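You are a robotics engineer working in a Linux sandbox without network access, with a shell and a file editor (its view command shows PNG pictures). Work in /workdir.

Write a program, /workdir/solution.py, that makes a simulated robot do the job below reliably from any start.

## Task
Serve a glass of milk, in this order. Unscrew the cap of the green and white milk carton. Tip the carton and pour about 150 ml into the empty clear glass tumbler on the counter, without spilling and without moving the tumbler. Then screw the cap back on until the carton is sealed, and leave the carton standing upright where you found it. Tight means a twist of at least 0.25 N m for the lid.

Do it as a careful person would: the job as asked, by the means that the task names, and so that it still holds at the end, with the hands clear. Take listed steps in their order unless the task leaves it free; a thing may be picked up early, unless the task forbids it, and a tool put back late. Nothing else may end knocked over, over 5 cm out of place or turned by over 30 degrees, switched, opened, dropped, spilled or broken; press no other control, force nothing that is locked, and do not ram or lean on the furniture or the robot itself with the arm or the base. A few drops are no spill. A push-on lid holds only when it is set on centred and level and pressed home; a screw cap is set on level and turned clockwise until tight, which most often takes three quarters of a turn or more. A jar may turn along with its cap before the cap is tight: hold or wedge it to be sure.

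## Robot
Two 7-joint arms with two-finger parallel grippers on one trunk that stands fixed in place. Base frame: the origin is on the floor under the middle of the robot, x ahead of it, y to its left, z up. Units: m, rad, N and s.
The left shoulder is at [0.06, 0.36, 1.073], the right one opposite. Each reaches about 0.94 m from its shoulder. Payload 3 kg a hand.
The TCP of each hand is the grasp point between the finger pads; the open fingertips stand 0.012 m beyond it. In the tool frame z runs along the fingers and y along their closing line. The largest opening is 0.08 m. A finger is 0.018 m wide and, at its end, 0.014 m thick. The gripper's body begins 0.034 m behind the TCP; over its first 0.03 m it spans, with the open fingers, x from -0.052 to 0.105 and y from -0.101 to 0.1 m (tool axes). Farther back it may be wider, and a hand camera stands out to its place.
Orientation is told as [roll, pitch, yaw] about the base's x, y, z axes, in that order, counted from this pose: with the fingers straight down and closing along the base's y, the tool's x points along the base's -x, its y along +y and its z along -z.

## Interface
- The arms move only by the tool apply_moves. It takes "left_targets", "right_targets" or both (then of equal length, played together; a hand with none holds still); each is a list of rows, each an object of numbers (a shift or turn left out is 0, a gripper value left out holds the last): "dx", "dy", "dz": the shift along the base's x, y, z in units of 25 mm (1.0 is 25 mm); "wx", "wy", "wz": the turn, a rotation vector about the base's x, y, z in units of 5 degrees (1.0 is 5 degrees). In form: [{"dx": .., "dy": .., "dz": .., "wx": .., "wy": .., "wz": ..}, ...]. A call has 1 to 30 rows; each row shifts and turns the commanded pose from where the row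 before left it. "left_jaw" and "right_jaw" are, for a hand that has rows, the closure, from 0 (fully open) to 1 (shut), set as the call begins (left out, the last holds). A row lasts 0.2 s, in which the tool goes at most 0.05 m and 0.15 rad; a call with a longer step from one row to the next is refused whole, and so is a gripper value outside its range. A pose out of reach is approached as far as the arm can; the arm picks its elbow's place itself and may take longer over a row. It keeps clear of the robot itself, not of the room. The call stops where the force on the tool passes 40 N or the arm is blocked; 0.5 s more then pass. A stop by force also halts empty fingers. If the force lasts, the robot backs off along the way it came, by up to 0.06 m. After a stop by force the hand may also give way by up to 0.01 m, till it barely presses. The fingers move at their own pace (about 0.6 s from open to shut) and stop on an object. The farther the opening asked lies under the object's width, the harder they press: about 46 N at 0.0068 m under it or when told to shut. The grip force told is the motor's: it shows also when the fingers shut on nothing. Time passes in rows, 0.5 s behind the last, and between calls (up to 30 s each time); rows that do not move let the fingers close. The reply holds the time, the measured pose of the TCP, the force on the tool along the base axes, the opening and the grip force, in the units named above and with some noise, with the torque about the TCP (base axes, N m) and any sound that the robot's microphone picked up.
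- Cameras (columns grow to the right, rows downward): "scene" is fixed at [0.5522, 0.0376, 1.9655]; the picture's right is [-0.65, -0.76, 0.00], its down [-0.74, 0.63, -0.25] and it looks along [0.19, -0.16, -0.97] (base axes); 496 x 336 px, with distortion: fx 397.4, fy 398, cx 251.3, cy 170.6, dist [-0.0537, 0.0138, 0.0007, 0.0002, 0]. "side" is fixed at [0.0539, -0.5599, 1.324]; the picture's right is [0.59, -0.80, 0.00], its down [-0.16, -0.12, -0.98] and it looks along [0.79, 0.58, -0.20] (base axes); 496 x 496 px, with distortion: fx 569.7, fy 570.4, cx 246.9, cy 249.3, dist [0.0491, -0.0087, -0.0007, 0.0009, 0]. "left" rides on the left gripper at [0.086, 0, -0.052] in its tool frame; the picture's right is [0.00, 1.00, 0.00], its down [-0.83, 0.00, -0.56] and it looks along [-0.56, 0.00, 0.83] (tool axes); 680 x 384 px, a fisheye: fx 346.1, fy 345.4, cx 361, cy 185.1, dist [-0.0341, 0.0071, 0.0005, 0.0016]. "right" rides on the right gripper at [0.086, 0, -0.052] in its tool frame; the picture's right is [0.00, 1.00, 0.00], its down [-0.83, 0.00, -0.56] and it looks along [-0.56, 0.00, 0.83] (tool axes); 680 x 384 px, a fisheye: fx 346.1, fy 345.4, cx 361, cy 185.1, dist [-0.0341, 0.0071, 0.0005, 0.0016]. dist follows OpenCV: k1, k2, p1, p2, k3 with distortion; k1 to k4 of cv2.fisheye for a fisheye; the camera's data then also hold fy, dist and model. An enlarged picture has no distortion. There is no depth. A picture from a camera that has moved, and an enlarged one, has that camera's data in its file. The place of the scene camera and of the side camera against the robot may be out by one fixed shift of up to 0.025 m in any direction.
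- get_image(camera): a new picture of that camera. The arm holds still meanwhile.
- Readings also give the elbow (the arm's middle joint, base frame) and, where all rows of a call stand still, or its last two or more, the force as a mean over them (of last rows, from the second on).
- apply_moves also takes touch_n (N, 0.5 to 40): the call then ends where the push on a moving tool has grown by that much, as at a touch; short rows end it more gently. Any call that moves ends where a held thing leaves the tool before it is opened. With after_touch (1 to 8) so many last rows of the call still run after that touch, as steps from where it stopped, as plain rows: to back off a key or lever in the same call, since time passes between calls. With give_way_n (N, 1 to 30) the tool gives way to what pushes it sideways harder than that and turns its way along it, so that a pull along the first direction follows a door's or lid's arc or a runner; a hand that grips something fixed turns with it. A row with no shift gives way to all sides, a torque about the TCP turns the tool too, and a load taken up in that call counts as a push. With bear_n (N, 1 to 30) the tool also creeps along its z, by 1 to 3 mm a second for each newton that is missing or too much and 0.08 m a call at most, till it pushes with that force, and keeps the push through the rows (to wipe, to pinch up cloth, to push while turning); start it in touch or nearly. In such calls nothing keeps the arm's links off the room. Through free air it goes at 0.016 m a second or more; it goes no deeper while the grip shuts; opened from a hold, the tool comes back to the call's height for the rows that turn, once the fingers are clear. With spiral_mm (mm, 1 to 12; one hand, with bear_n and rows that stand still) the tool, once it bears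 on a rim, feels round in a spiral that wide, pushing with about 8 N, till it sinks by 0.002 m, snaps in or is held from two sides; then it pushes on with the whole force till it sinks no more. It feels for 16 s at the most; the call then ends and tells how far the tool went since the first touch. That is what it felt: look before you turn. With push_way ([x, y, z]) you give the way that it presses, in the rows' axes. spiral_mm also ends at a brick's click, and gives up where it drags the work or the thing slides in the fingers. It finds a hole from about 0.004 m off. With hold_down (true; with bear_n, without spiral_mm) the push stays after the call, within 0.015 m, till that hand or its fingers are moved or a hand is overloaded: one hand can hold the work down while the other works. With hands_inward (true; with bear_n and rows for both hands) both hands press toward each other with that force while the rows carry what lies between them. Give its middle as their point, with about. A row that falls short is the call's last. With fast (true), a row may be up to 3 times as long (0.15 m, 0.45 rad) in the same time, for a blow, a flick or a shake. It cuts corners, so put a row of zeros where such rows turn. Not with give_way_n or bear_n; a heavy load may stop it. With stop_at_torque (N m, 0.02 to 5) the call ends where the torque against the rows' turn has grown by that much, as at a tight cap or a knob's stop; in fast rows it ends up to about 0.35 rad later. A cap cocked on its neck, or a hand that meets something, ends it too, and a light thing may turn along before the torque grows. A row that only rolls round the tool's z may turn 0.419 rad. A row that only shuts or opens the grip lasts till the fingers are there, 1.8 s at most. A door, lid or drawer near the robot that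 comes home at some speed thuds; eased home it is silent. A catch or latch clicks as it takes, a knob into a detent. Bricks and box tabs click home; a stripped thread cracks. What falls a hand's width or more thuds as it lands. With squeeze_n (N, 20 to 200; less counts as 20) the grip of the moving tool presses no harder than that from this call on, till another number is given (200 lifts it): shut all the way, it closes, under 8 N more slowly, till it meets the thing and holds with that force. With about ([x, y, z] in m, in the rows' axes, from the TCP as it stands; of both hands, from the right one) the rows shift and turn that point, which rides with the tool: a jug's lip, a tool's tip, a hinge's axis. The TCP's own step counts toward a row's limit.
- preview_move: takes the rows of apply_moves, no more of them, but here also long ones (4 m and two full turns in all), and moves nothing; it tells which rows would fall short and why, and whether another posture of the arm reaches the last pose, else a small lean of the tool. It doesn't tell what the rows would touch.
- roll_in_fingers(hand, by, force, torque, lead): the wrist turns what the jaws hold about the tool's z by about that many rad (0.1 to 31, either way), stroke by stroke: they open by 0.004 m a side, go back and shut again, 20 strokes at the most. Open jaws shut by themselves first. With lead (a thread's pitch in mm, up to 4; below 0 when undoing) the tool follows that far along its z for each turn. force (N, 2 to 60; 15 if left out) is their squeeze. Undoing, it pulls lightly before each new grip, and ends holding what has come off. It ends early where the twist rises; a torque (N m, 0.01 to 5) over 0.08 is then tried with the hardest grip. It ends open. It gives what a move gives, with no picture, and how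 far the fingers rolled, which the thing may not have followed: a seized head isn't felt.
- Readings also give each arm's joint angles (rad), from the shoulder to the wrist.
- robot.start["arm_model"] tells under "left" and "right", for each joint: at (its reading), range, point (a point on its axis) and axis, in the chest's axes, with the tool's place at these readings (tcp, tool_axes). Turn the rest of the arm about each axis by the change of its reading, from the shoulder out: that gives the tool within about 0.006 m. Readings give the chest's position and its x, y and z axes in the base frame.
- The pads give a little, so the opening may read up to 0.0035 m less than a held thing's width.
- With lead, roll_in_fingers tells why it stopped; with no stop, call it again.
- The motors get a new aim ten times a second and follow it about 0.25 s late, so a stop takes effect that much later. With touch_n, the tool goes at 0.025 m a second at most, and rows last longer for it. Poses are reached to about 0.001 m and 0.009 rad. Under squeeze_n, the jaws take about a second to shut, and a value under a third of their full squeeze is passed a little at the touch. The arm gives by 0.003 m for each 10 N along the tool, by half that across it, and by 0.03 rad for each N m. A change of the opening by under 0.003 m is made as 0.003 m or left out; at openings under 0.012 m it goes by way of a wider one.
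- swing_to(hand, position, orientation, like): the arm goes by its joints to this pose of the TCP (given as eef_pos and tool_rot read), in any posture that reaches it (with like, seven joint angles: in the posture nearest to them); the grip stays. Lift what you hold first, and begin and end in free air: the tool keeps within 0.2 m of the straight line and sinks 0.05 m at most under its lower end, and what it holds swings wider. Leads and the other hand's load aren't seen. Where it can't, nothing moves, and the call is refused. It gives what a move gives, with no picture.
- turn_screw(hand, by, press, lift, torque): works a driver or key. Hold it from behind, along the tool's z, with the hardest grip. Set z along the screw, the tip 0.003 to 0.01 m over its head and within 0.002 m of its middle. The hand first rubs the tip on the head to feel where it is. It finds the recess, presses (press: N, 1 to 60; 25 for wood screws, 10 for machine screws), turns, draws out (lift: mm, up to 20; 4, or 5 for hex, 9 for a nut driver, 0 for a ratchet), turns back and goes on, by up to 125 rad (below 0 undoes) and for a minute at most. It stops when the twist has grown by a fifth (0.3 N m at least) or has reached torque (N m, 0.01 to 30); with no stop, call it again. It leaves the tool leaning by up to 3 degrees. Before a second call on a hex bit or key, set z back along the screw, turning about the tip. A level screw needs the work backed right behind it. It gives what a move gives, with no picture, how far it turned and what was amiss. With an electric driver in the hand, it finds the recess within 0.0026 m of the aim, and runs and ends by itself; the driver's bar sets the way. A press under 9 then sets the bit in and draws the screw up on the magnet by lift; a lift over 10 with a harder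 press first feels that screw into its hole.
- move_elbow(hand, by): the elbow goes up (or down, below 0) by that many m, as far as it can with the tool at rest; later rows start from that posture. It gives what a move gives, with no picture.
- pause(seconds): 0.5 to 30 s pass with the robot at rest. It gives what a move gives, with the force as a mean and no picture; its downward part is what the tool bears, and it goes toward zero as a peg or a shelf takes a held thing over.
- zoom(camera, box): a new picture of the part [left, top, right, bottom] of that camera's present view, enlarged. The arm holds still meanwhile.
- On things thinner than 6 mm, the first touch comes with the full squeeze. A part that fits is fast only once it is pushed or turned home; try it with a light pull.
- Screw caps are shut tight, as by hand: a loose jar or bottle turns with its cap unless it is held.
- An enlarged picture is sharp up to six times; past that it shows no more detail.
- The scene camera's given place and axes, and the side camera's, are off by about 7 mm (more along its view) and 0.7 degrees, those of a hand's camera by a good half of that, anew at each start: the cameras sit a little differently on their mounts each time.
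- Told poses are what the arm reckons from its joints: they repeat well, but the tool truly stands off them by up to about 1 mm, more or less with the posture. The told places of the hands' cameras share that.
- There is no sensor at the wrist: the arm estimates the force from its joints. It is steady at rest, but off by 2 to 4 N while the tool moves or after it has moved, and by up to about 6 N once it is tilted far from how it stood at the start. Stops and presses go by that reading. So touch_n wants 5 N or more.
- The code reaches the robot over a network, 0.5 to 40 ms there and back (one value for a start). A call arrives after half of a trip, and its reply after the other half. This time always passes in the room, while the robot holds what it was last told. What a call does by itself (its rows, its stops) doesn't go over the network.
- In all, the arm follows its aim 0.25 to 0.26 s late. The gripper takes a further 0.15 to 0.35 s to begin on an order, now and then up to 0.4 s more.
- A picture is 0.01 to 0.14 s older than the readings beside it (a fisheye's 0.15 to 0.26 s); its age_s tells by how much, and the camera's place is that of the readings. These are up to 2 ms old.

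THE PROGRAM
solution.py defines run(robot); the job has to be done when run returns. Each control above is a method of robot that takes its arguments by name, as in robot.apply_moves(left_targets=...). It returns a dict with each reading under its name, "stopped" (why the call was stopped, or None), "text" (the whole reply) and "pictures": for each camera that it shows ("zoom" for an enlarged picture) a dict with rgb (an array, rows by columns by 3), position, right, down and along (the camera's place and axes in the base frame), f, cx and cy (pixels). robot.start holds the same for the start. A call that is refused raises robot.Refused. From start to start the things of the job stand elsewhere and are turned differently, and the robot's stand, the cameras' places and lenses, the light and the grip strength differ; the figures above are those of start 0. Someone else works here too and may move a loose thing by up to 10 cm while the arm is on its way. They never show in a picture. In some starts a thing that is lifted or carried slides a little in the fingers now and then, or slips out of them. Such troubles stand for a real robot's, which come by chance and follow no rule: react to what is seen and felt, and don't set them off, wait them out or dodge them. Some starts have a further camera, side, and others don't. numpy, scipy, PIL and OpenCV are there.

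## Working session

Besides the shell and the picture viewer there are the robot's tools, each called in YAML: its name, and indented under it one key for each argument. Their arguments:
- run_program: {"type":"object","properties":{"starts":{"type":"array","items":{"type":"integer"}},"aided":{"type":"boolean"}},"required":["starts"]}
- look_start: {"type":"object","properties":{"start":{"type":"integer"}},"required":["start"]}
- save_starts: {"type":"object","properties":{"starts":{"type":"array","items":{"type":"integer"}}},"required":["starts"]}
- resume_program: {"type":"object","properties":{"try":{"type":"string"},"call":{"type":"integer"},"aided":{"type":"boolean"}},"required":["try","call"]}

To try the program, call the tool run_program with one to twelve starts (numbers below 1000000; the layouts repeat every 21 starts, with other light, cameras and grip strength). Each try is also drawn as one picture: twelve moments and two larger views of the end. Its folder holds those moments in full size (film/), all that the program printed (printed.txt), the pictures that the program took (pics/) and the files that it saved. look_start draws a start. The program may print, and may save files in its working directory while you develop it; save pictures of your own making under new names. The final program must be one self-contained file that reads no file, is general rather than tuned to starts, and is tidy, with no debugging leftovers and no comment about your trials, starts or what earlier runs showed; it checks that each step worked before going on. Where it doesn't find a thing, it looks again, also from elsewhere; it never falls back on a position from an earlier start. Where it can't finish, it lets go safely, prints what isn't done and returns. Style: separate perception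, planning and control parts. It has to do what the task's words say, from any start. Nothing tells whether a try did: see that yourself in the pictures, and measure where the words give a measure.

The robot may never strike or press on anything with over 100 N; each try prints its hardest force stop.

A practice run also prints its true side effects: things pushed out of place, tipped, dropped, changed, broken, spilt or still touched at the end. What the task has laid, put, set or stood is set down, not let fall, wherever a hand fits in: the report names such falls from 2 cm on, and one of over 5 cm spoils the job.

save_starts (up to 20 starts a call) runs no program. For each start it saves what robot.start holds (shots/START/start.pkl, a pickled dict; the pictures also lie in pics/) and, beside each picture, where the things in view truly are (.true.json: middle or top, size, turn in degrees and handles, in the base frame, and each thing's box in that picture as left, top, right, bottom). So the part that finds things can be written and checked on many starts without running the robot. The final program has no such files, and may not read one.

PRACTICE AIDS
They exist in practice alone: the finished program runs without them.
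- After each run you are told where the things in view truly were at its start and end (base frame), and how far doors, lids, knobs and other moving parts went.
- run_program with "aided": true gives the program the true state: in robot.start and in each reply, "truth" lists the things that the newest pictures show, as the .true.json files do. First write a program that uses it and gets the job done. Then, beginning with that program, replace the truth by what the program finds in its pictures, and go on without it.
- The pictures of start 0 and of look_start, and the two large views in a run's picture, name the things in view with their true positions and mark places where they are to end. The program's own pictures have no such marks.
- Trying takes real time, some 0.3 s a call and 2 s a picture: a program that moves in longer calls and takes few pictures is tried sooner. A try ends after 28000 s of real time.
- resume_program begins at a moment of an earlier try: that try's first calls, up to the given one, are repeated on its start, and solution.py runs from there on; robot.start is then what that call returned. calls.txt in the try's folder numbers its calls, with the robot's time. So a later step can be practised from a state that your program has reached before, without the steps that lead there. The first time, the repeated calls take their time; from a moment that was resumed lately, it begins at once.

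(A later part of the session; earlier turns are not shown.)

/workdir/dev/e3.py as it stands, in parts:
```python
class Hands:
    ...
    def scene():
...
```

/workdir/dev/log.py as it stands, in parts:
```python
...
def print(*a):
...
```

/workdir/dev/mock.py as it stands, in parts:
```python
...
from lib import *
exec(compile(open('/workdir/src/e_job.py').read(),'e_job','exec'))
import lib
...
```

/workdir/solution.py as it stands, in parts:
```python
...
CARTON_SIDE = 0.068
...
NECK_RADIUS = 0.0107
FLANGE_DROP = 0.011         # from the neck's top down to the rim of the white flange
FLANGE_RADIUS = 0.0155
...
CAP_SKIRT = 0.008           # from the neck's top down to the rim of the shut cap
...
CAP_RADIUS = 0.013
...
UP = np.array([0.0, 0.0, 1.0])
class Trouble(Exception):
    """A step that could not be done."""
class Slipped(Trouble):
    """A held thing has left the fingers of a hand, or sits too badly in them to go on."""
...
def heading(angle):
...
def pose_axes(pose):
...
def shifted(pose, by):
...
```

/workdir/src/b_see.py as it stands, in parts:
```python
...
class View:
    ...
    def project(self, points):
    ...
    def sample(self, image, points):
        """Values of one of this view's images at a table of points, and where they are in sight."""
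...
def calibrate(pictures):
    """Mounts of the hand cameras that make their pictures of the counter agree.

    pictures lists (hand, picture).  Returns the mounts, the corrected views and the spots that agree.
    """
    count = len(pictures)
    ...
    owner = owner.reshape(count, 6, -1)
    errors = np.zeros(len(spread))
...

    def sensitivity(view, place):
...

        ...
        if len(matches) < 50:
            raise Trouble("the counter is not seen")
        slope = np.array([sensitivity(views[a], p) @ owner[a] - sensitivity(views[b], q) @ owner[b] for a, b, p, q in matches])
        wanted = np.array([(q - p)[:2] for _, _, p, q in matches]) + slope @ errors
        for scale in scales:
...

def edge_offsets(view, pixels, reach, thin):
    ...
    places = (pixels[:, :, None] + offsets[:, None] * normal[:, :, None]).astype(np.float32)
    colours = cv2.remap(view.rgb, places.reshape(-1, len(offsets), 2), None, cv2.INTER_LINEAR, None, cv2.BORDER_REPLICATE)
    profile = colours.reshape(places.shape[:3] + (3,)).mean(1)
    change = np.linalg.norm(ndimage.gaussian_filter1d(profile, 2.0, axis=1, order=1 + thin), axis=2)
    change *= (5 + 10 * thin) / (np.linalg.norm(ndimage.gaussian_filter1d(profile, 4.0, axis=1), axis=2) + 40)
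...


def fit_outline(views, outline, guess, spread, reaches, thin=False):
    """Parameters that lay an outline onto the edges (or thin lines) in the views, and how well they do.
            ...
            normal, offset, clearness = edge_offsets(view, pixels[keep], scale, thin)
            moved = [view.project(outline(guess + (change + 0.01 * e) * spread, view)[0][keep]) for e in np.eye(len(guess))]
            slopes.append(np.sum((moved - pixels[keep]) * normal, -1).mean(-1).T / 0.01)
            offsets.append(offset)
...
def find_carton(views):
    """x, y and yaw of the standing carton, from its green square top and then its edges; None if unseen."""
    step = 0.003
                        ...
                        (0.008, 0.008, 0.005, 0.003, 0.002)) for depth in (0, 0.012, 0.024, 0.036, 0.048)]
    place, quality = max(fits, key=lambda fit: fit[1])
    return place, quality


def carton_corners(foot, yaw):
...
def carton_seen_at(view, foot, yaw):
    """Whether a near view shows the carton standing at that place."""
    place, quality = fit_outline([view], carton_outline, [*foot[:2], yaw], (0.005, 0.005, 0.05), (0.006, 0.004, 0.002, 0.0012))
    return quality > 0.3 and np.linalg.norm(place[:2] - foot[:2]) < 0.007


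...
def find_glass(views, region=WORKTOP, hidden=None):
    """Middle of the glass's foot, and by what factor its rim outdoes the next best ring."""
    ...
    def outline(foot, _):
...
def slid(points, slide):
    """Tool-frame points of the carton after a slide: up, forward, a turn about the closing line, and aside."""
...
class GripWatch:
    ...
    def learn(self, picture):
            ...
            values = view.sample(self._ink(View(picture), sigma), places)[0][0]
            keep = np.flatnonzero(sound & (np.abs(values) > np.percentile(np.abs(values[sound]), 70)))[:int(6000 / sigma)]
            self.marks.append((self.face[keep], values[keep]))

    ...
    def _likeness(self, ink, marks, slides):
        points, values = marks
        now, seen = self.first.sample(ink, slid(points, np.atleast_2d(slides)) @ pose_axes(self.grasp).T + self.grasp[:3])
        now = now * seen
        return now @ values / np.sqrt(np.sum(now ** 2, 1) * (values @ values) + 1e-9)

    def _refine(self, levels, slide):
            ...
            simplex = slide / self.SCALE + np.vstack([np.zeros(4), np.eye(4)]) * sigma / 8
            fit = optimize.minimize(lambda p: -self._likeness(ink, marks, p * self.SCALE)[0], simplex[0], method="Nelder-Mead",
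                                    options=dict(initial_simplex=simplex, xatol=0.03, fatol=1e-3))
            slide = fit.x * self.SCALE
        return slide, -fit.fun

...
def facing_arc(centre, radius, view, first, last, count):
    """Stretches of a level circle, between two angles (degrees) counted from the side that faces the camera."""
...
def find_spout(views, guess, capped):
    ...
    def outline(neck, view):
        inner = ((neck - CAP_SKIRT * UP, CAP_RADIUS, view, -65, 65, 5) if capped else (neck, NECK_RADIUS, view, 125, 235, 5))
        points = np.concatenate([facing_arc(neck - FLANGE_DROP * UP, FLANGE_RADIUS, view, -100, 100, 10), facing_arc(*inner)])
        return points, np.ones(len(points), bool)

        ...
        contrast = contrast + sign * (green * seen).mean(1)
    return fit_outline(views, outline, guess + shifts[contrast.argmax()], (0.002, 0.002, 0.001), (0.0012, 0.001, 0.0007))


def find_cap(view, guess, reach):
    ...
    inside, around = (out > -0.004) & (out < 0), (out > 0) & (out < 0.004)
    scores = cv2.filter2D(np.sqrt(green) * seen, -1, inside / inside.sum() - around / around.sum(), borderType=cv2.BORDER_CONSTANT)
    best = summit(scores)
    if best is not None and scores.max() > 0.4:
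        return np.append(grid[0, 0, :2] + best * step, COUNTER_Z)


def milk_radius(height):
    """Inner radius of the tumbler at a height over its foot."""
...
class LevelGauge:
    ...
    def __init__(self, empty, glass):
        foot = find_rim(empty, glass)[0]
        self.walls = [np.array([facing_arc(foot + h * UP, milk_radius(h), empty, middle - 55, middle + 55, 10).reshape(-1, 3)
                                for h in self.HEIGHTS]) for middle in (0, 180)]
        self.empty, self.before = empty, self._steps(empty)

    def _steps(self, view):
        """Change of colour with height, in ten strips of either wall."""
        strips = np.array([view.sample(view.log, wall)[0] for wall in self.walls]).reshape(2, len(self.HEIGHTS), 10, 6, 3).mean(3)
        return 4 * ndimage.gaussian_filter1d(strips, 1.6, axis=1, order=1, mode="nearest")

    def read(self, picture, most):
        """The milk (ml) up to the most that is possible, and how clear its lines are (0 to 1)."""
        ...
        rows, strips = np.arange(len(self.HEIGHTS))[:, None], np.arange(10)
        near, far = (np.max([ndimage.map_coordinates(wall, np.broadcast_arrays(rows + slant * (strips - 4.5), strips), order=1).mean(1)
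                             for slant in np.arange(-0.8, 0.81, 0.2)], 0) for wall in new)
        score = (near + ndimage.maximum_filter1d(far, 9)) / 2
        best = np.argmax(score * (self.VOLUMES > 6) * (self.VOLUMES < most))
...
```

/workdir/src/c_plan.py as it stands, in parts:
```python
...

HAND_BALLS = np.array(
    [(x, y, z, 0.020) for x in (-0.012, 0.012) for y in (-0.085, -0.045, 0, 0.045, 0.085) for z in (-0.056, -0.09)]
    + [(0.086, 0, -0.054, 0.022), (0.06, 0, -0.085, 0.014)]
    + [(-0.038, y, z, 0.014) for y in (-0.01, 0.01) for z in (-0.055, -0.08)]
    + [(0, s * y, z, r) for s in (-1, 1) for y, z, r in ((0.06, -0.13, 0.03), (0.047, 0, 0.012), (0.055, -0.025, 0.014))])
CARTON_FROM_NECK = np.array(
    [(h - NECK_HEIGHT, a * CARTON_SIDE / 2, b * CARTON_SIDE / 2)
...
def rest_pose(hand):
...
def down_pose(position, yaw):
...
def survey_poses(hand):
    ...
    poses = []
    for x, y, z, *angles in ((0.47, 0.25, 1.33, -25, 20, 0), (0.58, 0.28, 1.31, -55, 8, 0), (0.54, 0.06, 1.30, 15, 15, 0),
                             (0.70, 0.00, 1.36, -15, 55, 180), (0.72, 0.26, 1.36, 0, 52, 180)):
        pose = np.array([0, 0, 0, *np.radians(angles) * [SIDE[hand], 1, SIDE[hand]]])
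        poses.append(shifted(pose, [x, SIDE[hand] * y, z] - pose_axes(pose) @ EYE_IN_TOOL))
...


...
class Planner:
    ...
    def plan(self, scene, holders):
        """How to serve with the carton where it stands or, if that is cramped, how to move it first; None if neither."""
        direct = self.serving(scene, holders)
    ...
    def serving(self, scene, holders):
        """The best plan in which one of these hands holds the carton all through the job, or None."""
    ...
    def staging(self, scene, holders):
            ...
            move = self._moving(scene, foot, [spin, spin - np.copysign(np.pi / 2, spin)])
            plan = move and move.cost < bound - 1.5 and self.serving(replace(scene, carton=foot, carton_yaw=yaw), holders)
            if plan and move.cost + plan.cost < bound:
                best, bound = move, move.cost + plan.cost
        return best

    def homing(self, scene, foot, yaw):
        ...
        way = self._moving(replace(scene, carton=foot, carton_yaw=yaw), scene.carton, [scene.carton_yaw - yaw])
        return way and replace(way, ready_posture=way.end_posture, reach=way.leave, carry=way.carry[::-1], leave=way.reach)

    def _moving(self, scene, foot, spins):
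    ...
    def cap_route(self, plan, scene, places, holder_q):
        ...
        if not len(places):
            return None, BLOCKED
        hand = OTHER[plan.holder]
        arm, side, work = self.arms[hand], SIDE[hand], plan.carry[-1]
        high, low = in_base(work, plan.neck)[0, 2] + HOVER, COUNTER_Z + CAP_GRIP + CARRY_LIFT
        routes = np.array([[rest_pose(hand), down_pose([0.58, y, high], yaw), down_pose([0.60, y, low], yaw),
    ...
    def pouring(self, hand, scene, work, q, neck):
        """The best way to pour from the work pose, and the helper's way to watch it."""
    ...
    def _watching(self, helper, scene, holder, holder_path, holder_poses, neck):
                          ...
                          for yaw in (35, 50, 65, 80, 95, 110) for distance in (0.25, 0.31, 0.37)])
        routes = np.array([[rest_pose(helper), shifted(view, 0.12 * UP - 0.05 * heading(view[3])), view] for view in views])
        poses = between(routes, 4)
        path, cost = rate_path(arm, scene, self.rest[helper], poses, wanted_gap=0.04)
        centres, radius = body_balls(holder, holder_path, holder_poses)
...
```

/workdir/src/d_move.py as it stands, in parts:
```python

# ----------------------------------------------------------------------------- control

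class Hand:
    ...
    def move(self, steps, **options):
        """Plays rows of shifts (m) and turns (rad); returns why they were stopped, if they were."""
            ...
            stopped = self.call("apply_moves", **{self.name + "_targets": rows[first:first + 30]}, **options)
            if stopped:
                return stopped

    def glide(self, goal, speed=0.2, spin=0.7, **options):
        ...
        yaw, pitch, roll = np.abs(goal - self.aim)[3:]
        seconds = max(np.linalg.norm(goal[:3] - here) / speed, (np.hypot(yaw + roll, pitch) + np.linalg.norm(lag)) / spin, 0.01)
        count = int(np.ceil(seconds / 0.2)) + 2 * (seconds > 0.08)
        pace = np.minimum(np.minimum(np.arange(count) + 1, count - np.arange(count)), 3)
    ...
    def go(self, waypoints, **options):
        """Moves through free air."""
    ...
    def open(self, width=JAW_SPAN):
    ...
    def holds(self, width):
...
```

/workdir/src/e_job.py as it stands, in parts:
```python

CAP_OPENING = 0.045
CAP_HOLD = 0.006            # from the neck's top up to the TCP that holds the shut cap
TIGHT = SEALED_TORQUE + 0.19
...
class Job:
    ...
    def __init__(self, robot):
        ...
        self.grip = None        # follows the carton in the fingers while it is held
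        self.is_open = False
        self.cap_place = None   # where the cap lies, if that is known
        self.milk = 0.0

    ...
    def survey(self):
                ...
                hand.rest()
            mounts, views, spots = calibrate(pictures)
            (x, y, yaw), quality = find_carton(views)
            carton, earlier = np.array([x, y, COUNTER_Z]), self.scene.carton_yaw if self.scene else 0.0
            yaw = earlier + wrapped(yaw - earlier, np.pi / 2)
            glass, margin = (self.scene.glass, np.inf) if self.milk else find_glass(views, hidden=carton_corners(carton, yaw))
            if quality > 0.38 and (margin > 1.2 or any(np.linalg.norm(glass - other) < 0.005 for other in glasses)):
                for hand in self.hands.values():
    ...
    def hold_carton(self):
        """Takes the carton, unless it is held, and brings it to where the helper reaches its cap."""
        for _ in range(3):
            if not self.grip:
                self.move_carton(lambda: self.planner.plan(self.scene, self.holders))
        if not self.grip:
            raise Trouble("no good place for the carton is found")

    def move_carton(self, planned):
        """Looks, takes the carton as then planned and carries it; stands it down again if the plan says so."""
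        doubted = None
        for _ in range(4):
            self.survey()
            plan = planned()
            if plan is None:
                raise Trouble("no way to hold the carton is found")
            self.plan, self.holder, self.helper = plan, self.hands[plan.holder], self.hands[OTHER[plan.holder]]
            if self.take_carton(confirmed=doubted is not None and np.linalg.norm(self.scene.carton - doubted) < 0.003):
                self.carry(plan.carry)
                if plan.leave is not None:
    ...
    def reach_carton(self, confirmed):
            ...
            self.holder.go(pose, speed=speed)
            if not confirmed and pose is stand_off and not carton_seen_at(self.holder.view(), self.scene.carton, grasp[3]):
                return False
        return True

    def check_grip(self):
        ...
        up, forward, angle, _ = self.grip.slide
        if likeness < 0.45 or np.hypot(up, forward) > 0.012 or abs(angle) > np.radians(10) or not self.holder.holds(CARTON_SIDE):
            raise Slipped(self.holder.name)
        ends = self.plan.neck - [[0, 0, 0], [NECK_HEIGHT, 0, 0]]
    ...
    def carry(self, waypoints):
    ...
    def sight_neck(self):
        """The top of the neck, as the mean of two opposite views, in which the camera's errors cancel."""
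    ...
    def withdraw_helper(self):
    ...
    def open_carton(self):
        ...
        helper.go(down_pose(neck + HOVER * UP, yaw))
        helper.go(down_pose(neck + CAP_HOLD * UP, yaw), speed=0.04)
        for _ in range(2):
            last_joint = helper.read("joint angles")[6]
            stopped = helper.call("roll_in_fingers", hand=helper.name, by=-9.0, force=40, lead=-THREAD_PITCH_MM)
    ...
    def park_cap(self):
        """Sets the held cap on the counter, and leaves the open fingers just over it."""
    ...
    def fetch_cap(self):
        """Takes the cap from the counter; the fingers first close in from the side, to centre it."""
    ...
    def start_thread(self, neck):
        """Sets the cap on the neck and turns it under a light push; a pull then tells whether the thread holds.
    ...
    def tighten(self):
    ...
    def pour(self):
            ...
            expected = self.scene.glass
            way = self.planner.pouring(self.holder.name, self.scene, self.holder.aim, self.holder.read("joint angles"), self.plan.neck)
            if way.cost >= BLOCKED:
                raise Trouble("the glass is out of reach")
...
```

```bash
cd /workdir; cp -r src src_bak_1; python - <<'P'
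def edit(p,pairs):
    s=open(p).read()
    for a,b in pairs:
        assert s.count(a)==1,(p,a,s.count(a))
        s=s.replace(a,b)
    open(p,'w').write(s)
edit('src/b_see.py',[
('''    pictures lists (hand, picture).  Returns the mounts, the corrected views and the spots that agree.
''','''    pictures lists (hand, picture).  Returns the mounts, the corrected views and the spots that agree;
    None if too little of the counter is seen.
'''),
('''            raise Trouble("the counter is not seen")
        slope = np.array([sensitivity(views[a], p) @ owner[a] - sensitivity(views[b], q) @ owner[b] for a, b, p, q in matches])
''','''            return None
        slope = np.array([sensitivity(views[a], p) @ owner[a] - sensitivity(views[b], q) @ owner[b]
                          for a, b, p, q in matches])
'''),
('''    colours = cv2.remap(view.rgb, places.reshape(-1, len(offsets), 2), None, cv2.INTER_LINEAR, None, cv2.BORDER_REPLICATE)
''','''    colours = cv2.remap(view.rgb, places.reshape(-1, len(offsets), 2), None, cv2.INTER_LINEAR,
                        borderMode=cv2.BORDER_REPLICATE)
'''),
('''            moved = [view.project(outline(guess + (change + 0.01 * e) * spread, view)[0][keep]) for e in np.eye(len(guess))]
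''','''            moved = [view.project(outline(guess + (change + nudge) * spread, view)[0][keep])
                     for nudge in 0.01 * np.eye(len(guess))]
'''),
('''    """x, y and yaw of the standing carton, from its green square top and then its edges; None if unseen."""''',
 '''    """x, y and yaw of the standing carton, from its green square top and then its edges; and the fit's quality."""'''),
('''    place, quality = max(fits, key=lambda fit: fit[1])
    return place, quality
''','''    return max(fits, key=lambda fit: fit[1])
'''),
('''    place, quality = fit_outline([view], carton_outline, [*foot[:2], yaw], (0.005, 0.005, 0.05), (0.006, 0.004, 0.002, 0.0012))
''','''    place, quality = fit_outline([view], carton_outline, [*foot[:2], yaw], (0.005, 0.005, 0.05),
                                 (0.006, 0.004, 0.002, 0.0012))
'''),
('''            keep = np.flatnonzero(sound & (np.abs(values) > np.percentile(np.abs(values[sound]), 70)))[:int(6000 / sigma)]
''','''            bold = np.abs(values) > np.percentile(np.abs(values[sound]), 70)
            keep = np.flatnonzero(sound & bold)[:int(6000 / sigma)]
'''),
('''        now, seen = self.first.sample(ink, slid(points, np.atleast_2d(slides)) @ pose_axes(self.grasp).T + self.grasp[:3])
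''','''        places = slid(points, np.atleast_2d(slides)) @ pose_axes(self.grasp).T + self.grasp[:3]
        now, seen = self.first.sample(ink, places)
'''),
('''            fit = optimize.minimize(lambda p: -self._likeness(ink, marks, p * self.SCALE)[0], simplex[0], method="Nelder-Mead",
                                    options=dict(initial_simplex=simplex, xatol=0.03, fatol=1e-3))
''','''            fit = optimize.minimize(lambda p: -self._likeness(ink, marks, p * self.SCALE)[0], simplex[0],
                                    method="Nelder-Mead", options=dict(initial_simplex=simplex, xatol=0.03, fatol=1e-3))
'''),
('''        inner = ((neck - CAP_SKIRT * UP, CAP_RADIUS, view, -65, 65, 5) if capped else (neck, NECK_RADIUS, view, 125, 235, 5))
        points = np.concatenate([facing_arc(neck - FLANGE_DROP * UP, FLANGE_RADIUS, view, -100, 100, 10), facing_arc(*inner)])
''','''        inner = (facing_arc(neck - CAP_SKIRT * UP, CAP_RADIUS, view, -65, 65, 5) if capped
                 else facing_arc(neck, NECK_RADIUS, view, 125, 235, 5))
        points = np.concatenate([facing_arc(neck - FLANGE_DROP * UP, FLANGE_RADIUS, view, -100, 100, 10), inner])
'''),
('''    return fit_outline(views, outline, guess + shifts[contrast.argmax()], (0.002, 0.002, 0.001), (0.0012, 0.001, 0.0007))
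''','''    rough = guess + shifts[contrast.argmax()]
    return fit_outline(views, outline, rough, (0.002, 0.002, 0.001), (0.0012, 0.001, 0.0007))
'''),
('''    scores = cv2.filter2D(np.sqrt(green) * seen, -1, inside / inside.sum() - around / around.sum(), borderType=cv2.BORDER_CONSTANT)
''','''    scores = cv2.filter2D(np.sqrt(green) * seen, -1, inside / inside.sum() - around / around.sum(),
                          borderType=cv2.BORDER_CONSTANT)
'''),
('''        self.walls = [np.array([facing_arc(foot + h * UP, milk_radius(h), empty, middle - 55, middle + 55, 10).reshape(-1, 3)
                                for h in self.HEIGHTS]) for middle in (0, 180)]
''','''        self.walls = [np.array([facing_arc(foot + h * UP, milk_radius(h), empty, *span, 10).reshape(-1, 3)
                                for h in self.HEIGHTS]) for span in ((-55, 55), (125, 235))]
'''),
('''        strips = np.array([view.sample(view.log, wall)[0] for wall in self.walls]).reshape(2, len(self.HEIGHTS), 10, 6, 3).mean(3)
''','''        colours = np.array([view.sample(view.log, wall)[0] for wall in self.walls])
        strips = colours.reshape(2, len(self.HEIGHTS), 10, 6, 3).mean(3)
'''),
('''        near, far = (np.max([ndimage.map_coordinates(wall, np.broadcast_arrays(rows + slant * (strips - 4.5), strips), order=1).mean(1)
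                             for slant in np.arange(-0.8, 0.81, 0.2)], 0) for wall in new)
''','''        lines = [np.broadcast_arrays(rows + slant * (strips - 4.5), strips) for slant in np.arange(-0.8, 0.81, 0.2)]
        near, far = (np.max([ndimage.map_coordinates(wall, line, order=1).mean(1) for line in lines], 0)
                     for wall in new)
'''),
])
edit('src/c_plan.py',[
('''    + [(0, s * y, z, r) for s in (-1, 1) for y, z, r in ((0.06, -0.13, 0.03), (0.047, 0, 0.012), (0.055, -0.025, 0.014))])
''','''    + [(0, side * y, z, radius) for side in (-1, 1)
       for y, z, radius in ((0.06, -0.13, 0.03), (0.047, 0, 0.012), (0.055, -0.025, 0.014))])
'''),
('''    for x, y, z, *angles in ((0.47, 0.25, 1.33, -25, 20, 0), (0.58, 0.28, 1.31, -55, 8, 0), (0.54, 0.06, 1.30, 15, 15, 0),
                             (0.70, 0.00, 1.36, -15, 55, 180), (0.72, 0.26, 1.36, 0, 52, 180)):
''','''    for x, y, z, *angles in SURVEY_EYES:
'''),
('''HAND_BALLS = np.array(
''','''# Place of the left hand's camera, and yaw, pitch and spin (degrees) of its tool; the right hand mirrors them.
SURVEY_EYES = ((0.47, 0.25, 1.33, -25, 20, 0), (0.58, 0.28, 1.31, -55, 8, 0), (0.54, 0.06, 1.30, 15, 15, 0),
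               (0.70, 0.00, 1.36, -15, 55, 180), (0.72, 0.26, 1.36, 0, 52, 180))

# Balls (tool-frame centre and radius) that wrap the hand, and points on the held carton.
HAND_BALLS = np.array(
'''),
('''        """How to serve with the carton where it stands or, if that is cramped, how to move it first; None if neither."""''',
 '''        """How to serve from where the carton stands or, if that is cramped, how to move it first; or None."""'''),
('''            plan = move and move.cost < bound - 1.5 and self.serving(replace(scene, carton=foot, carton_yaw=yaw), holders)
            if plan and move.cost + plan.cost < bound:
                best, bound = move, move.cost + plan.cost
''','''            if move and move.cost < bound - 1.5:
                plan = self.serving(replace(scene, carton=foot, carton_yaw=yaw), holders)
                if plan and move.cost + plan.cost < bound:
                    best, bound = move, move.cost + plan.cost
'''),
('''        return way and replace(way, ready_posture=way.end_posture, reach=way.leave, carry=way.carry[::-1], leave=way.reach)
''','''        if way:
            return replace(way, ready_posture=way.end_posture, reach=way.leave, carry=way.carry[::-1], leave=way.reach)
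'''),
('''        routes = np.array([[rest_pose(helper), shifted(view, 0.12 * UP - 0.05 * heading(view[3])), view] for view in views])
''','''        routes = np.array([[rest_pose(helper), shifted(view, 0.12 * UP - 0.05 * heading(view[3])), view]
                           for view in views])
'''),
])
edit('src/d_move.py',[
('''        seconds = max(np.linalg.norm(goal[:3] - here) / speed, (np.hypot(yaw + roll, pitch) + np.linalg.norm(lag)) / spin, 0.01)
''','''        angle = np.hypot(yaw + roll, pitch) + np.linalg.norm(lag)
        seconds = max(np.linalg.norm(goal[:3] - here) / speed, angle / spin, 0.01)
'''),
('''            if stopped:
                raise Slipped(self.name) if "left the tool" in stopped else Trouble(f"the {self.name} hand was {stopped}")
''','''            if stopped and "left the tool" in stopped:
                raise Slipped(self.name)
            if stopped:
                raise Trouble(f"the {self.name} hand was {stopped}")
'''),
])
edit('src/e_job.py',[
('''CAP_OPENING = 0.045
''','''# ----------------------------------------------------------------------------- control: the job

CAP_OPENING = 0.045
'''),
('''        self.is_open = False
        self.cap_place = None   # where the cap lies, if that is known
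''','''        self.is_open = False    # whether the cap is off
        self.sealed = True      # whether it is on and tight
        self.cap_place = None   # where it lies, if that is known
'''),
('''            mounts, views, spots = calibrate(pictures)
''','''            calibration = calibrate(pictures)
            if calibration is None:
                continue
            mounts, views, spots = calibration
'''),
('''            glass, margin = (self.scene.glass, np.inf) if self.milk else find_glass(views, hidden=carton_corners(carton, yaw))
''','''            glass, margin = ((self.scene.glass, np.inf) if self.milk
                             else find_glass(views, hidden=carton_corners(carton, yaw)))
'''),
('''            if not confirmed and pose is stand_off and not carton_seen_at(self.holder.view(), self.scene.carton, grasp[3]):
                return False
''','''            if not confirmed and pose is stand_off:
                if not carton_seen_at(self.holder.view(), self.scene.carton, grasp[3]):
                    return False
'''),
('''        if likeness < 0.45 or np.hypot(up, forward) > 0.012 or abs(angle) > np.radians(10) or not self.holder.holds(CARTON_SIDE):
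''','''        askew = np.hypot(up, forward) > 0.012 or abs(angle) > np.radians(10)
        if likeness < 0.45 or askew or not self.holder.holds(CARTON_SIDE):
'''),
('''            way = self.planner.pouring(self.holder.name, self.scene, self.holder.aim, self.holder.read("joint angles"), self.plan.neck)
''','''            posture = self.holder.read("joint angles")
            way = self.planner.pouring(self.holder.name, self.scene, self.holder.aim, posture, self.plan.neck)
'''),
('''        helper.go(down_pose(neck + CAP_HOLD * UP, yaw), speed=0.04)
''','''        helper.go(down_pose(neck + CAP_HOLD * UP, yaw), speed=0.04)
        self.sealed = False
'''),
('''        for _ in range(3):
            if not self.is_open:
                return
            self.hold_carton()
            self.fetch_cap()
            if self.start_thread(self.sight_neck()):
                self.is_open = False
                cocked = self.tighten() < np.radians(150)
                self.withdraw_helper()
                if cocked:
                    self.open_carton()
            else:
                self.park_cap()
                self.withdraw_helper()
        if self.is_open:
            raise Trouble("the cap does not take the thread")
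''','''        """Screws the cap on.  One that gets tight too early sits cocked, and is taken off and set on anew."""
        for _ in range(3):
            if self.sealed:
                return
            self.open_carton()
            self.hold_carton()
            self.fetch_cap()
            if self.start_thread(self.sight_neck()):
                self.is_open = False
                self.sealed = self.tighten() > np.radians(150)
            else:
                self.park_cap()
            self.withdraw_helper()
        if not self.sealed:
            raise Trouble("the cap does not take the thread")
'''),
])
edit('src/d_move.py',[("# ----------------------------------------------------------------------------- control\n","# ----------------------------------------------------------------------------- control: the hands\n")])
P
dev/build.sh; awk 'length>120' solution.py; dev/build.sh dev/log.py; cd dev; export OMP_NUM_THREADS=1; (timeout 500 python mock.py 10 12 2>&1 | cut -c1-260) ; python t47.py 031_start51 031_start53 | cut -c1-300; cat t41.py
```

```text
 1632  9661 81368 solution.py
 1730 10348 87292 solution.py
10 () t=291 calls 141 milk 143 thread 288 held None off [-0. -0.] -0.00 left []
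      {'free': (0.415, 'left', 'open_carton'), 'gap': (0.008, 'right', 'pour/visit_glass/fill_glass/tip'), 'apart': (0.028, 'left', 'open_carton')}
12 () t=436 calls 195 milk 143 thread 288 held None off [-0. -0.] -0.00 left []
      {'free': (0.415, 'left', 'pour/visit_glass/fill_glass/tip'), 'gap': (0.008, 'left', 'pour/visit_glass/fill_glass/tip'), 'apart': (0.028, 'right', 'open_carton')}
031_start51 0.16s | | 177:q0.45[-19.0 -0.0 1.3 -0.5] | 236:q0.71[-1.4 0.1 -0.7 -0.0] 239:q0.94[-2.3 0.4 -2.0 -0.3] 251:q0.97[-3.0 -0.0 -3.4 -0.3] 265:q0.80[-2.8 -0.4 -3.6 -0.4] 272:q0.78[-2.7 -0.3 -3.5 -0.4] 279:q0.76[-2.7 -0.3 -3.5 -0.4] 286:q0.75[-2.6 -0.3 -3.5 -0.4] end q0.97 [-3.112  0.068 -3.17
031_start53 0.08s | end q0.89 [-0.143  0.33  -0.247 -0.896]
from lib import *
import os
D=pickle.load(open('gauges.pkl','rb')) if os.path.exists('gauges.pkl') else {}
for n in sys.argv[1:]:
    if n in D: continue
    R=rec(n); h=[r['kw']['hand'] for r in R if r['name']=='roll_in_fingers'][0]
    k0=[r['n'] for r in R if r['name']=='roll_in_fingers'][0]
    S=[(c,p) for c,p in [(r['kw']['camera'],next(iter(r['pics'].values()))) for r in R[:k0] if r['name']=='get_image' and r['tag'].endswith('survey')] if c!='scene'][-10:]
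    mounts,views,spots=calibrate(S)
    L=[r['pics'][h] for r in R if r['name']=='get_image' and r['kw']['camera']==h and 'fill_glass' in r['tag']]
    T=truth(R); g=find_glass(views,(np.array(T['tumbler']['centre'][:2])-.1,np.array(T['tumbler']['centre'][:2])+.1))[0] if 'tumbler' in T else find_glass(views)[0]
    D[n]=(mounts[h],g,L[0],L[-1],T.get('tumbler'))
pickle.dump(D,open('gauges.pkl','wb'))
```

run_program:
  starts: [64,65,66,67,68,69,70,71,72,73,75,77]

```text
start 64: the program ran to its end; ended at 307 s after 228 calls; force stops 0; side effects: none; picture: runs/034_start64/film.png
truly, at the start (base frame, m): milk carton middle [0.739, 0.147, 1.016], turned -105.0 degrees; tumbler middle [0.734, -0.162, 0.946], turned -100.0 degrees; lid middle [0.739, 0.147, 1.131], turned -105.0 degrees; yellow spoon middle [0.979, 0.394, 1.052], turned 0.0 degrees
truly, at the end (base frame, m): milk carton middle [0.738, 0.147, 1.016], turned -105.0 degrees; tumbler middle [0.734, -0.162, 0.946], turned -100.0 degrees
truly, parts that move: microwave door turns from 0 (shut) to 100 (open) degrees: 0 at the start, 0 to 0 on the way, 0 at the end; microwave power dial turns from 0 (shut) to 180 (open) degrees: 180 at the start, 180 to 180 on the way, 180 at the end; microwave timer dial turns from 0 (shut) to 300 (open) degrees: 0 at the start, 0 to 0 on the way, 0 at the end; microwave turntable turns from 0 (shut) to 90 (open) degrees: 0 at the start, 0 to 0 on the way, 0 at the end

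start 65: the program ran to its end; ended at 301 s after 224 calls; force stops 0; side effects: none; picture: runs/034_start65/film.png
truly, at the start (base frame, m): milk carton middle [0.743, -0.019, 1.016], turned 15.0 degrees; tumbler middle [0.779, -0.161, 0.946], turned -161.0 degrees; lid middle [0.743, -0.019, 1.131], turned 15.0 degrees; yellow spoon middle [0.979, 0.294, 1.052], turned 0.0 degrees
truly, at the end (base frame, m): milk carton middle [0.743, -0.019, 1.016], turned 15.0 degrees; tumbler middle [0.779, -0.161, 0.946], turned -161.0 degrees
truly, parts that move: microwave door turns from 0 (shut) to 100 (open) degrees: 0 at the start, 0 to 0 on the way, 0 at the end; microwave power dial turns from 0 (shut) to 180 (open) degrees: 180 at the start, 180 to 180 on the way, 180 at the end; microwave timer dial turns from 0 (shut) to 300 (open) degrees: 0 at the start, 0 to 0 on the way, 0 at the end; microwave turntable turns from 0 (shut) to 90 (open) degrees: 0 at the start, 0 to 0 on the way, 0 at the end

start 66: the program ran to its end; ended at 314 s after 222 calls; force stops 0; side effects: none; picture: runs/034_start66/film.png
truly, at the start (base frame, m): milk carton middle [0.843, 0.102, 1.016], turned -129.0 degrees; tumbler middle [0.856, -0.163, 0.946], turned -151.0 degrees; lid middle [0.843, 0.102, 1.131], turned -129.0 degrees
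truly, at the end (base frame, m): milk carton middle [0.844, 0.101, 1.016], turned -129.0 degrees; tumbler middle [0.856, -0.163, 0.946], turned -151.0 degrees
truly, parts that move: microwave door turns from 0 (shut) to 100 (open) degrees: 0 at the start, 0 to 0 on the way, 0 at the end; microwave power dial turns from 0 (shut) to 180 (open) degrees: 180 at the start, 180 to 180 on the way, 180 at the end; microwave timer dial turns from 0 (shut) to 300 (open) degrees: 0 at the start, 0 to 0 on the way, 0 at the end; microwave turntable turns from 0 (shut) to 90 (open) degrees: 0 at the start, 0 to 0 on the way, 0 at the end

start 67: the program ran to its end; ended at 307 s after 216 calls; force stops 0; side effects: none; picture: runs/034_start67/film.png
truly, at the start (base frame, m): milk carton middle [0.823, -0.092, 1.016], turned 81.0 degrees; tumbler middle [0.691, -0.015, 0.946], turned 76.0 degrees; lid middle [0.823, -0.092, 1.131], turned 81.0 degrees; microwave power dial middle [0.85, -0.404, 1.094], turned to 180.0 degrees (shut 0.0, open 180.0); microwave door middle [0.878, -0.174, 1.041], turned to 0.0 degrees (shut 0.0, open 100.0); microwave timer dial middle [0.85, -0.404, 0.997], turned to 0.0 degrees (shut 0.0, open 300.0)
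truly, at the end (base frame, m): milk carton middle [0.822, -0.093, 1.016], turned 80.0 degrees; tumbler middle [0.691, -0.015, 0.946], turned 76.0 degrees
truly, parts that move: microwave power dial turns from 0 (shut) to 180 (open) degrees: 180 at the start, 180 to 180 on the way, 180 at the end; microwave door turns from 0 (shut) to 100 (open) degrees: 0 at the start, 0 to 0 on the way, 0 at the end; microwave timer dial turns from 0 (shut) to 300 (open) degrees: 0 at the start, 0 to 0 on the way, 0 at the end; microwave turntable turns from 0 (shut) to 90 (open) degrees: 0 at the start, 0 to 0 on the way, 0 at the end

start 68: the program ran to its end; ended at 304 s after 207 calls; force stops 0; side effects: none; picture: runs/034_start68/film.png
truly, at the start (base frame, m): milk carton middle [0.809, 0.068, 1.016], turned -107.0 degrees; tumbler middle [0.779, -0.157, 0.946], turned 60.0 degrees; lid middle [0.809, 0.068, 1.131], turned -107.0 degrees
truly, at the end (base frame, m): milk carton middle [0.809, 0.069, 1.016], turned -107.0 degrees; tumbler middle [0.779, -0.157, 0.946], turned 60.0 degrees
truly, parts that move: microwave door turns from 0 (shut) to 100 (open) degrees: 0 at the start, 0 to 0 on the way, 0 at the end; microwave power dial turns from 0 (shut) to 180 (open) degrees: 180 at the start, 180 to 180 on the way, 180 at the end; microwave timer dial turns from 0 (shut) to 300 (open) degrees: 0 at the start, 0 to 0 on the way, 0 at the end; microwave turntable turns from 0 (shut) to 90 (open) degrees: 0 at the start, 0 to 0 on the way, 0 at the end

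start 69: the program ran to its end; ended at 310 s after 222 calls; force stops 0; side effects: none; picture: runs/034_start69/film.png
truly, at the start (base frame, m): milk carton middle [0.928, 0.106, 1.016], turned -171.0 degrees; tumbler middle [0.918, -0.121, 0.946], turned -162.0 degrees; microwave power dial middle [0.95, -0.404, 1.094], turned to 180.0 degrees (shut 0.0, open 180.0)
truly, at the end (base frame, m): milk carton middle [0.929, 0.105, 1.016], turned -171.0 degrees; tumbler middle [0.918, -0.121, 0.946], turned -162.0 degrees
truly, parts that move: microwave power dial turns from 0 (shut) to 180 (open) degrees: 180 at the start, 180 to 180 on the way, 180 at the end; microwave door turns from 0 (shut) to 100 (open) degrees: 0 at the start, 0 to 0 on the way, 0 at the end; microwave timer dial turns from 0 (shut) to 300 (open) degrees: 0 at the start, 0 to 0 on the way, 0 at the end; microwave turntable turns from 0 (shut) to 90 (open) degrees: 0 at the start, 0 to 0 on the way, 0 at the end

start 70: the program ran to its end; ended at 317 s after 215 calls; force stops 0; side effects: none; picture: runs/034_start70/film.png
truly, at the start (base frame, m): milk carton middle [0.819, 0.094, 1.016], turned 69.0 degrees; tumbler middle [0.81, -0.198, 0.946], turned -62.0 degrees; lid middle [0.819, 0.094, 1.131], turned 69.0 degrees; microwave power dial middle [0.9, -0.353, 1.094], turned to 180.0 degrees (shut 0.0, open 180.0); microwave door middle [0.928, -0.124, 1.041], turned to 0.0 degrees (shut 0.0, open 100.0)
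truly, at the end (base frame, m): milk carton middle [0.818, 0.095, 1.016], turned 70.0 degrees; tumbler middle [0.81, -0.198, 0.946], turned -62.0 degrees
truly, parts that move: microwave power dial turns from 0 (shut) to 180 (open) degrees: 180 at the start, 180 to 180 on the way, 180 at the end; microwave door turns from 0 (shut) to 100 (open) degrees: 0 at the start, 0 to 0 on the way, 0 at the end; microwave timer dial turns from 0 (shut) to 300 (open) degrees: 0 at the start, 0 to 0 on the way, 0 at the end; microwave turntable turns from 0 (shut) to 90 (open) degrees: 0 at the start, 0 to 0 on the way, 0 at the end

start 71: the program ran to its end; ended at 300 s after 213 calls; force stops 0; side effects: none; picture: runs/034_start71/film.png
truly, at the start (base frame, m): milk carton middle [0.748, -0.02, 1.016], turned 40.0 degrees; tumbler middle [0.691, -0.211, 0.946], turned 178.0 degrees; lid middle [0.748, -0.02, 1.131], turned 40.0 degrees
truly, at the end (base frame, m): milk carton middle [0.75, -0.02, 1.016], turned 40.0 degrees; tumbler middle [0.691, -0.211, 0.946], turned 178.0 degrees
truly, parts that move: microwave door turns from 0 (shut) to 100 (open) degrees: 0 at the start, 0 to 0 on the way, 0 at the end; microwave power dial turns from 0 (shut) to 180 (open) degrees: 180 at the start, 180 to 180 on the way, 180 at the end; microwave timer dial turns from 0 (shut) to 300 (open) degrees: 0 at the start, 0 to 0 on the way, 0 at the end; microwave turntable turns from 0 (shut) to 90 (open) degrees: 0 at the start, 0 to 0 on the way, 0 at the end

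start 72: the program ran to its end; ended at 362 s after 248 calls; force stops 0; side effects: none; picture: runs/034_start72/film.png
truly, at the start (base frame, m): milk carton middle [0.743, -0.109, 1.016], turned -36.0 degrees; tumbler middle [0.873, -0.241, 0.946], turned 46.0 degrees; lid middle [0.743, -0.109, 1.131], turned -36.0 degrees
truly, at the end (base frame, m): milk carton middle [0.743, -0.108, 1.016], turned -36.0 degrees; tumbler middle [0.873, -0.241, 0.946], turned 46.0 degrees
truly, parts that move: microwave door turns from 0 (shut) to 100 (open) degrees: 0 at the start, 0 to 0 on the way, 0 at the end; microwave power dial turns from 0 (shut) to 180 (open) degrees: 180 at the start, 180 to 180 on the way, 180 at the end; microwave timer dial turns from 0 (shut) to 300 (open) degrees: 0 at the start, 0 to 0 on the way, 0 at the end; microwave turntable turns from 0 (shut) to 90 (open) degrees: 0 at the start, 0 to 0 on the way, 0 at the end

start 73: the program ran to its end; ended at 313 s after 226 calls; force stops 0; side effects: none; picture: runs/034_start73/film.png
truly, at the start (base frame, m): milk carton middle [0.846, 0.066, 1.016], turned -100.0 degrees; tumbler middle [0.788, -0.258, 0.946], turned -96.0 degrees; lid middle [0.846, 0.066, 1.131], turned -100.0 degrees; microwave power dial middle [0.9, -0.353, 1.094], turned to 180.0 degrees (shut 0.0, open 180.0)
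truly, at the end (base frame, m): milk carton middle [0.844, 0.066, 1.016], turned -101.0 degrees; tumbler middle [0.788, -0.258, 0.946], turned -96.0 degrees
truly, parts that move: microwave power dial turns from 0 (shut) to 180 (open) degrees: 180 at the start, 180 to 180 on the way, 180 at the end; microwave door turns from 0 (shut) to 100 (open) degrees: 0 at the start, 0 to 0 on the way, 0 at the end; microwave timer dial turns from 0 (shut) to 300 (open) degrees: 0 at the start, 0 to 0 on the way, 0 at the end; microwave turntable turns from 0 (shut) to 90 (open) degrees: 0 at the start, 0 to 0 on the way, 0 at the end

start 75: the program ran to its end; ended at 486 s after 322 calls; force stops 0; side effects: none; picture: runs/034_start75/film.png
truly, at the start (base frame, m): milk carton middle [0.855, 0.026, 1.016], turned -46.0 degrees; tumbler middle [0.833, -0.139, 0.946], turned -20.0 degrees; microwave power dial middle [0.9, -0.404, 1.094], turned to 180.0 degrees (shut 0.0, open 180.0); lid middle [0.855, 0.026, 1.131], turned -46.0 degrees; microwave door middle [0.928, -0.174, 1.041], turned to 0.0 degrees (shut 0.0, open 100.0); microwave timer dial middle [0.9, -0.404, 0.997], turned to 0.0 degrees (shut 0.0, open 300.0)
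truly, at the end (base frame, m): milk carton middle [0.856, 0.026, 1.016], turned -45.0 degrees; tumbler middle [0.833, -0.139, 0.946], turned -20.0 degrees
truly, parts that move: microwave power dial turns from 0 (shut) to 180 (open) degrees: 180 at the start, 180 to 180 on the way, 180 at the end; microwave door turns from 0 (shut) to 100 (open) degrees: 0 at the start, 0 to 0 on the way, 0 at the end; microwave timer dial turns from 0 (shut) to 300 (open) degrees: 0 at the start, 0 to 0 on the way, 0 at the end; microwave turntable turns from 0 (shut) to 90 (open) degrees: 0 at the start, 0 to 0 on the way, 0 at the end

start 77: the program ran to its end; ended at 312 s after 212 calls; force stops 0; side effects: none; picture: runs/034_start77/film.png
truly, at the start (base frame, m): milk carton middle [0.91, 0.067, 1.016], turned -59.0 degrees; tumbler middle [0.873, -0.103, 0.946], turned 155.0 degrees
truly, at the end (base frame, m): milk carton middle [0.911, 0.066, 1.016], turned -60.0 degrees; tumbler middle [0.873, -0.103, 0.946], turned 155.0 degrees
truly, parts that move: microwave door turns from 0 (shut) to 100 (open) degrees: 0 at the start, 0 to 0 on the way, 0 at the end; microwave power dial turns from 0 (shut) to 180 (open) degrees: 180 at the start, 180 to 180 on the way, 180 at the end; microwave timer dial turns from 0 (shut) to 300 (open) degrees: 0 at the start, 0 to 0 on the way, 0 at the end; microwave turntable turns from 0 (shut) to 90 (open) degrees: 0 at the start, 0 to 0 on the way, 0 at the end
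```

```bash
cd /workdir/runs; ../dev/sum.sh 034_* | grep -v "start_thread True" | cut -c1-140 | sed 's/ neck 0.*move/ move/'
```

```text
== 034_start64
[27 51.0] plan right cost 1.18 move False (2.6s)
[212 283.6] tighten 268 deg 
[147 194.2] read 154 ml q=0.60 tilt 59.3 age 0.183 Fz -0.7 
rises: 3.2 | max swing off 0.0404 | min grip q 0.90 | last slide 0.98 [-0.7 0.9] -2.1
== 034_start65
[27 50.5] plan left cost 0.68 move False (3.5s)
[209 279.0] tighten 268 deg 
[144 193.5] read 149 ml q=0.74 tilt 58.0 age 0.225 Fz -2.8 
rises: 3.7 | max swing off 0.0736 | min grip q 0.86 | last slide 0.87 [-0.6 -0. ] -0.4
== 034_start66
[27 51.1] plan left cost 0.89 move False (2.8s)
[206 289.8] tighten 276 deg 
[140 200.0] read 151 ml q=0.70 tilt 56.4 age 0.184 Fz -5.9 
rises: 3.8 | max swing off 0.0327 | min grip q 0.96 | last slide 0.96 [-0.1 -0.1] 0.3
== 034_start67
[27 51.7] plan right cost 4.43 move False (3.4s)
[200 279.6] tighten 280 deg 
[134 191.6] read 153 ml q=0.61 tilt 55.3 age 0.221 Fz -7.5 
rises: 2.9 | max swing off 0.0679 | min grip q 0.94 | last slide 0.99 [0.1 0.1] -0.5
== 034_start68
[27 51.3] plan right cost 1.10 move False (2.9s)
[191 280.4] tighten 264 deg 
[126 189.3] read 156 ml q=0.59 tilt 52.4 age 0.256 Fz -5.2 
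rises: 3.5 | max swing off 0.0326 | min grip q 0.95 | last slide 0.99 [-0.3 0.1] -0.1
== 034_start69
[27 50.4] plan left cost 5.32 move False (2.7s)
[207 285.8] tighten 276 deg 
[139 197.5] read 151 ml q=0.75 tilt 57.3 age 0.2 Fz -5.7 
rises: 3.9 | max swing off 0.1289 | min grip q 0.98 | last slide 0.99 [-0.3 0.3] 0.2
== 034_start70
[27 51.9] plan right cost 1.49 move False (2.3s)
[199 291.1] tighten 276 deg 
[131 197.4] read 158 ml q=0.63 tilt 53.2 age 0.223 Fz -8.0 
rises: 3.6 | max swing off 0.0292 | min grip q 0.97 | last slide 1.00 [-5.7 1.4] -6.1
== 034_start71
[27 51.0] plan left cost 0.89 move False (3.9s)
[197 276.7] tighten 260 deg 
[133 192.1] read 151 ml q=0.76 tilt 54.5 age 0.198 Fz -8.1 
rises: 3.5 | max swing off 0.0239 | min grip q 0.94 | last slide 0.99 [-0.3 0.4] 0.0
== 034_start72
[54 103.5] plan right cost 2.27 move False (5.4s)
[232 338.7] tighten 292 deg 
[163 245.8] read 154 ml q=0.60 tilt 56.1 age 0.225 Fz -6.8 
rises: 3.6 | max swing off 0.0254 | min grip q 0.83 | last slide 0.91 [0. 0.2] 0.3
== 034_start73
[27 50.6] plan right cost 2.33 move False (4.0s)
[210 287.7] tighten 264 deg 
[145 198.5] read 151 ml q=0.52 tilt 59.3 age 0.183 Fz -3.2 
rises: 4.0 | max swing off 0.0686 | min grip q 0.85 | last slide 0.99 [-0.5 0.2] -0.0
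== 034_start75
[27 50.9] plan left cost 2.20 move True (9.7s)
[80 148.5] plan left cost 1.11 move False (3.7s)
[254 376.6] tighten 272 deg 
[296 446.7] homing left cost 2.20 move True 
[189 290.7] read 146 ml q=0.74 tilt 56.2 age 0.24 Fz -7.5 
rises: 3.3 | max swing off 0.072 | min grip q 0.89 | last slide 0.99 [-0.6 0.6] -3.2
== 034_start77
[27 51.4] plan left cost 3.73 move False (2.1s)
[197 286.7] tighten 268 deg 
[132 197.9] read 154 ml q=0.71 tilt 53.5 age 0.228 Fz -1.7 
rises: 2.8 | max swing off 0.0295 | min grip q 0.95 | last slide 0.99 [0. 0.] 0.0
```

```bash
cd /workdir/runs; for r in 031_* 034_*; do echo -n "${r:9} "; python - $r <<'P'
import re,sys
s=open(sys.argv[1]+'/log.txt').read()
f=lambda p:[float(x) for x in re.findall(p,s)]
rd=[(float(a),float(b)) for a,b in re.findall(r'read (\d+) ml q=(\S+)',s)]
k=next(i for i,(a,b) in enumerate(rd) if b>.35)
print('carton',f(r'find_carton .* q=(\S+)'),'glass',f(r'find_glass .* m=(\S+)'),'spout',min(f(r'find_spout .* q=(\S+)')),'rim',f(r'find_rim .* q=(\S+)'),'noise',max(b for a,b in rd[:k]),'min',min(b for a,b in rd[k:]))
P
done; grep -E "find_(glass|carton)" 034_start72/log.txt | cut -c1-120
```

```text
42 carton [0.54] glass [4.02, 2.3] spout 0.76 rim [0.51, 0.43, 0.42, 0.51] noise 0.23 min 0.51
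51 carton [0.41, 0.41, 0.45] glass [2.83, 1.44, 2.45, 2.77, 1.2] spout 0.39 rim [0.45, 0.49, 0.45, 0.39, 0.49, 0.45, 0.48, 0.4] noise 0.34 min 0.47
53 carton [0.52] glass [4.79, 2.47] spout 0.52 rim [0.63, 0.67, 0.62, 0.65] noise 0.12 min 0.52
55 carton [0.55] glass [4.61, 2.14] spout 0.46 rim [0.73, 0.71, 0.59, 0.69] noise 0.16 min 0.54
56 carton [0.62] glass [3.83, 1.8] spout 0.49 rim [0.73, 0.69, 0.72, 0.62] noise 0.29 min 0.62
57 carton [0.53] glass [4.71, 1.99] spout 0.61 rim [0.71, 0.77, 0.77, 0.66] noise 0.22 min 0.61
58 carton [0.51] glass [3.8, 2.35] spout 0.53 rim [0.67, 0.71, 0.67, 0.65] noise 0.35 min 0.63
59 carton [0.53, 0.57] glass [2.63, 2.56, 1.87] spout 0.59 rim [0.51, 0.53, 0.73, 0.6] noise 0.09 min 0.61
60 carton [0.51] glass [4.38, 2.26] spout 0.56 rim [0.53, 0.45, 0.6, 0.49] noise 0.33 min 0.62
61 carton [0.55] glass [4.79, 1.83] spout 0.51 rim [0.5, 0.45, 0.49, 0.57] noise 0.16 min 0.38
62 carton [0.47] glass [4.31, 2.07] spout 0.33 rim [0.38, 0.36, 0.42, 0.42] noise 0.16 min 0.44
64 carton [0.56] glass [4.3, 1.85] spout 0.68 rim [0.54, 0.58, 0.58, 0.61] noise 0.3 min 0.39
65 carton [0.54] glass [4.47, 1.98] spout 0.56 rim [0.72, 0.76, 0.69, 0.75] noise 0.31 min 0.55
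66 carton [0.52] glass [4.39, 1.95] spout 0.36 rim [0.54, 0.51, 0.53, 0.51] noise 0.25 min 0.6
67 carton [0.52] glass [4.68, 2.13] spout 0.55 rim [0.59, 0.65, 0.58, 0.59] noise 0.22 min 0.51
68 carton [0.59] glass [4.87, 1.72] spout 0.56 rim [0.54, 0.56, 0.61, 0.6] noise 0.16 min 0.48
69 carton [0.69] glass [2.57, 1.75] spout 0.59 rim [0.53, 0.53, 0.62, 0.57] noise 0.17 min 0.52
70 carton [0.56] glass [4.65, 1.59] spout 0.46 rim [0.41, 0.5, 0.6, 0.54] noise 0.35 min 0.46
71 carton [0.52] glass [3.88, 2.33] spout 0.59 rim [0.71, 0.66, 0.64, 0.7] noise 0.15 min 0.45
72 carton [0.37, 0.46] glass [2.34, 2.42, 1.2] spout 0.45 rim [0.46, 0.51, 0.5, 0.47] noise 0.31 min 0.45
73 carton [0.64] glass [4.45, 1.56] spout 0.57 rim [0.56, 0.52, 0.56, 0.56] noise 0.21 min 0.44
75 carton [0.52, 0.46, 0.51] glass [3.33, 3.82, 2.03] spout 0.54 rim [0.6, 0.7, 0.56, 0.52] noise 0.29 min 0.47
77 carton [0.55] glass [4.15, 1.86] spout 0.45 rim [0.53, 0.56, 0.56, 0.43] noise 0.14 min 0.6
    [27 50.5] find_carton [ 0.7427 -0.1092 -0.6382] q=0.37 err [nan nan]  (0.8s)
    [27 50.5] find_glass [ 0.8723 -0.2417  0.9   ] m=2.34 err [nan nan] (0.7s)
    [54 103.5] find_carton [ 0.743  -0.1091 -0.6387] q=0.46 err [nan nan]  (0.5s)
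    [54 103.5] find_glass [ 0.8732 -0.2419  0.9   ] m=2.42 err [nan nan] (0.6s)
  [100 210.3] find_glass [ 0.8755 -0.246   0.9   ] m=1.20 err [nan nan] 
```

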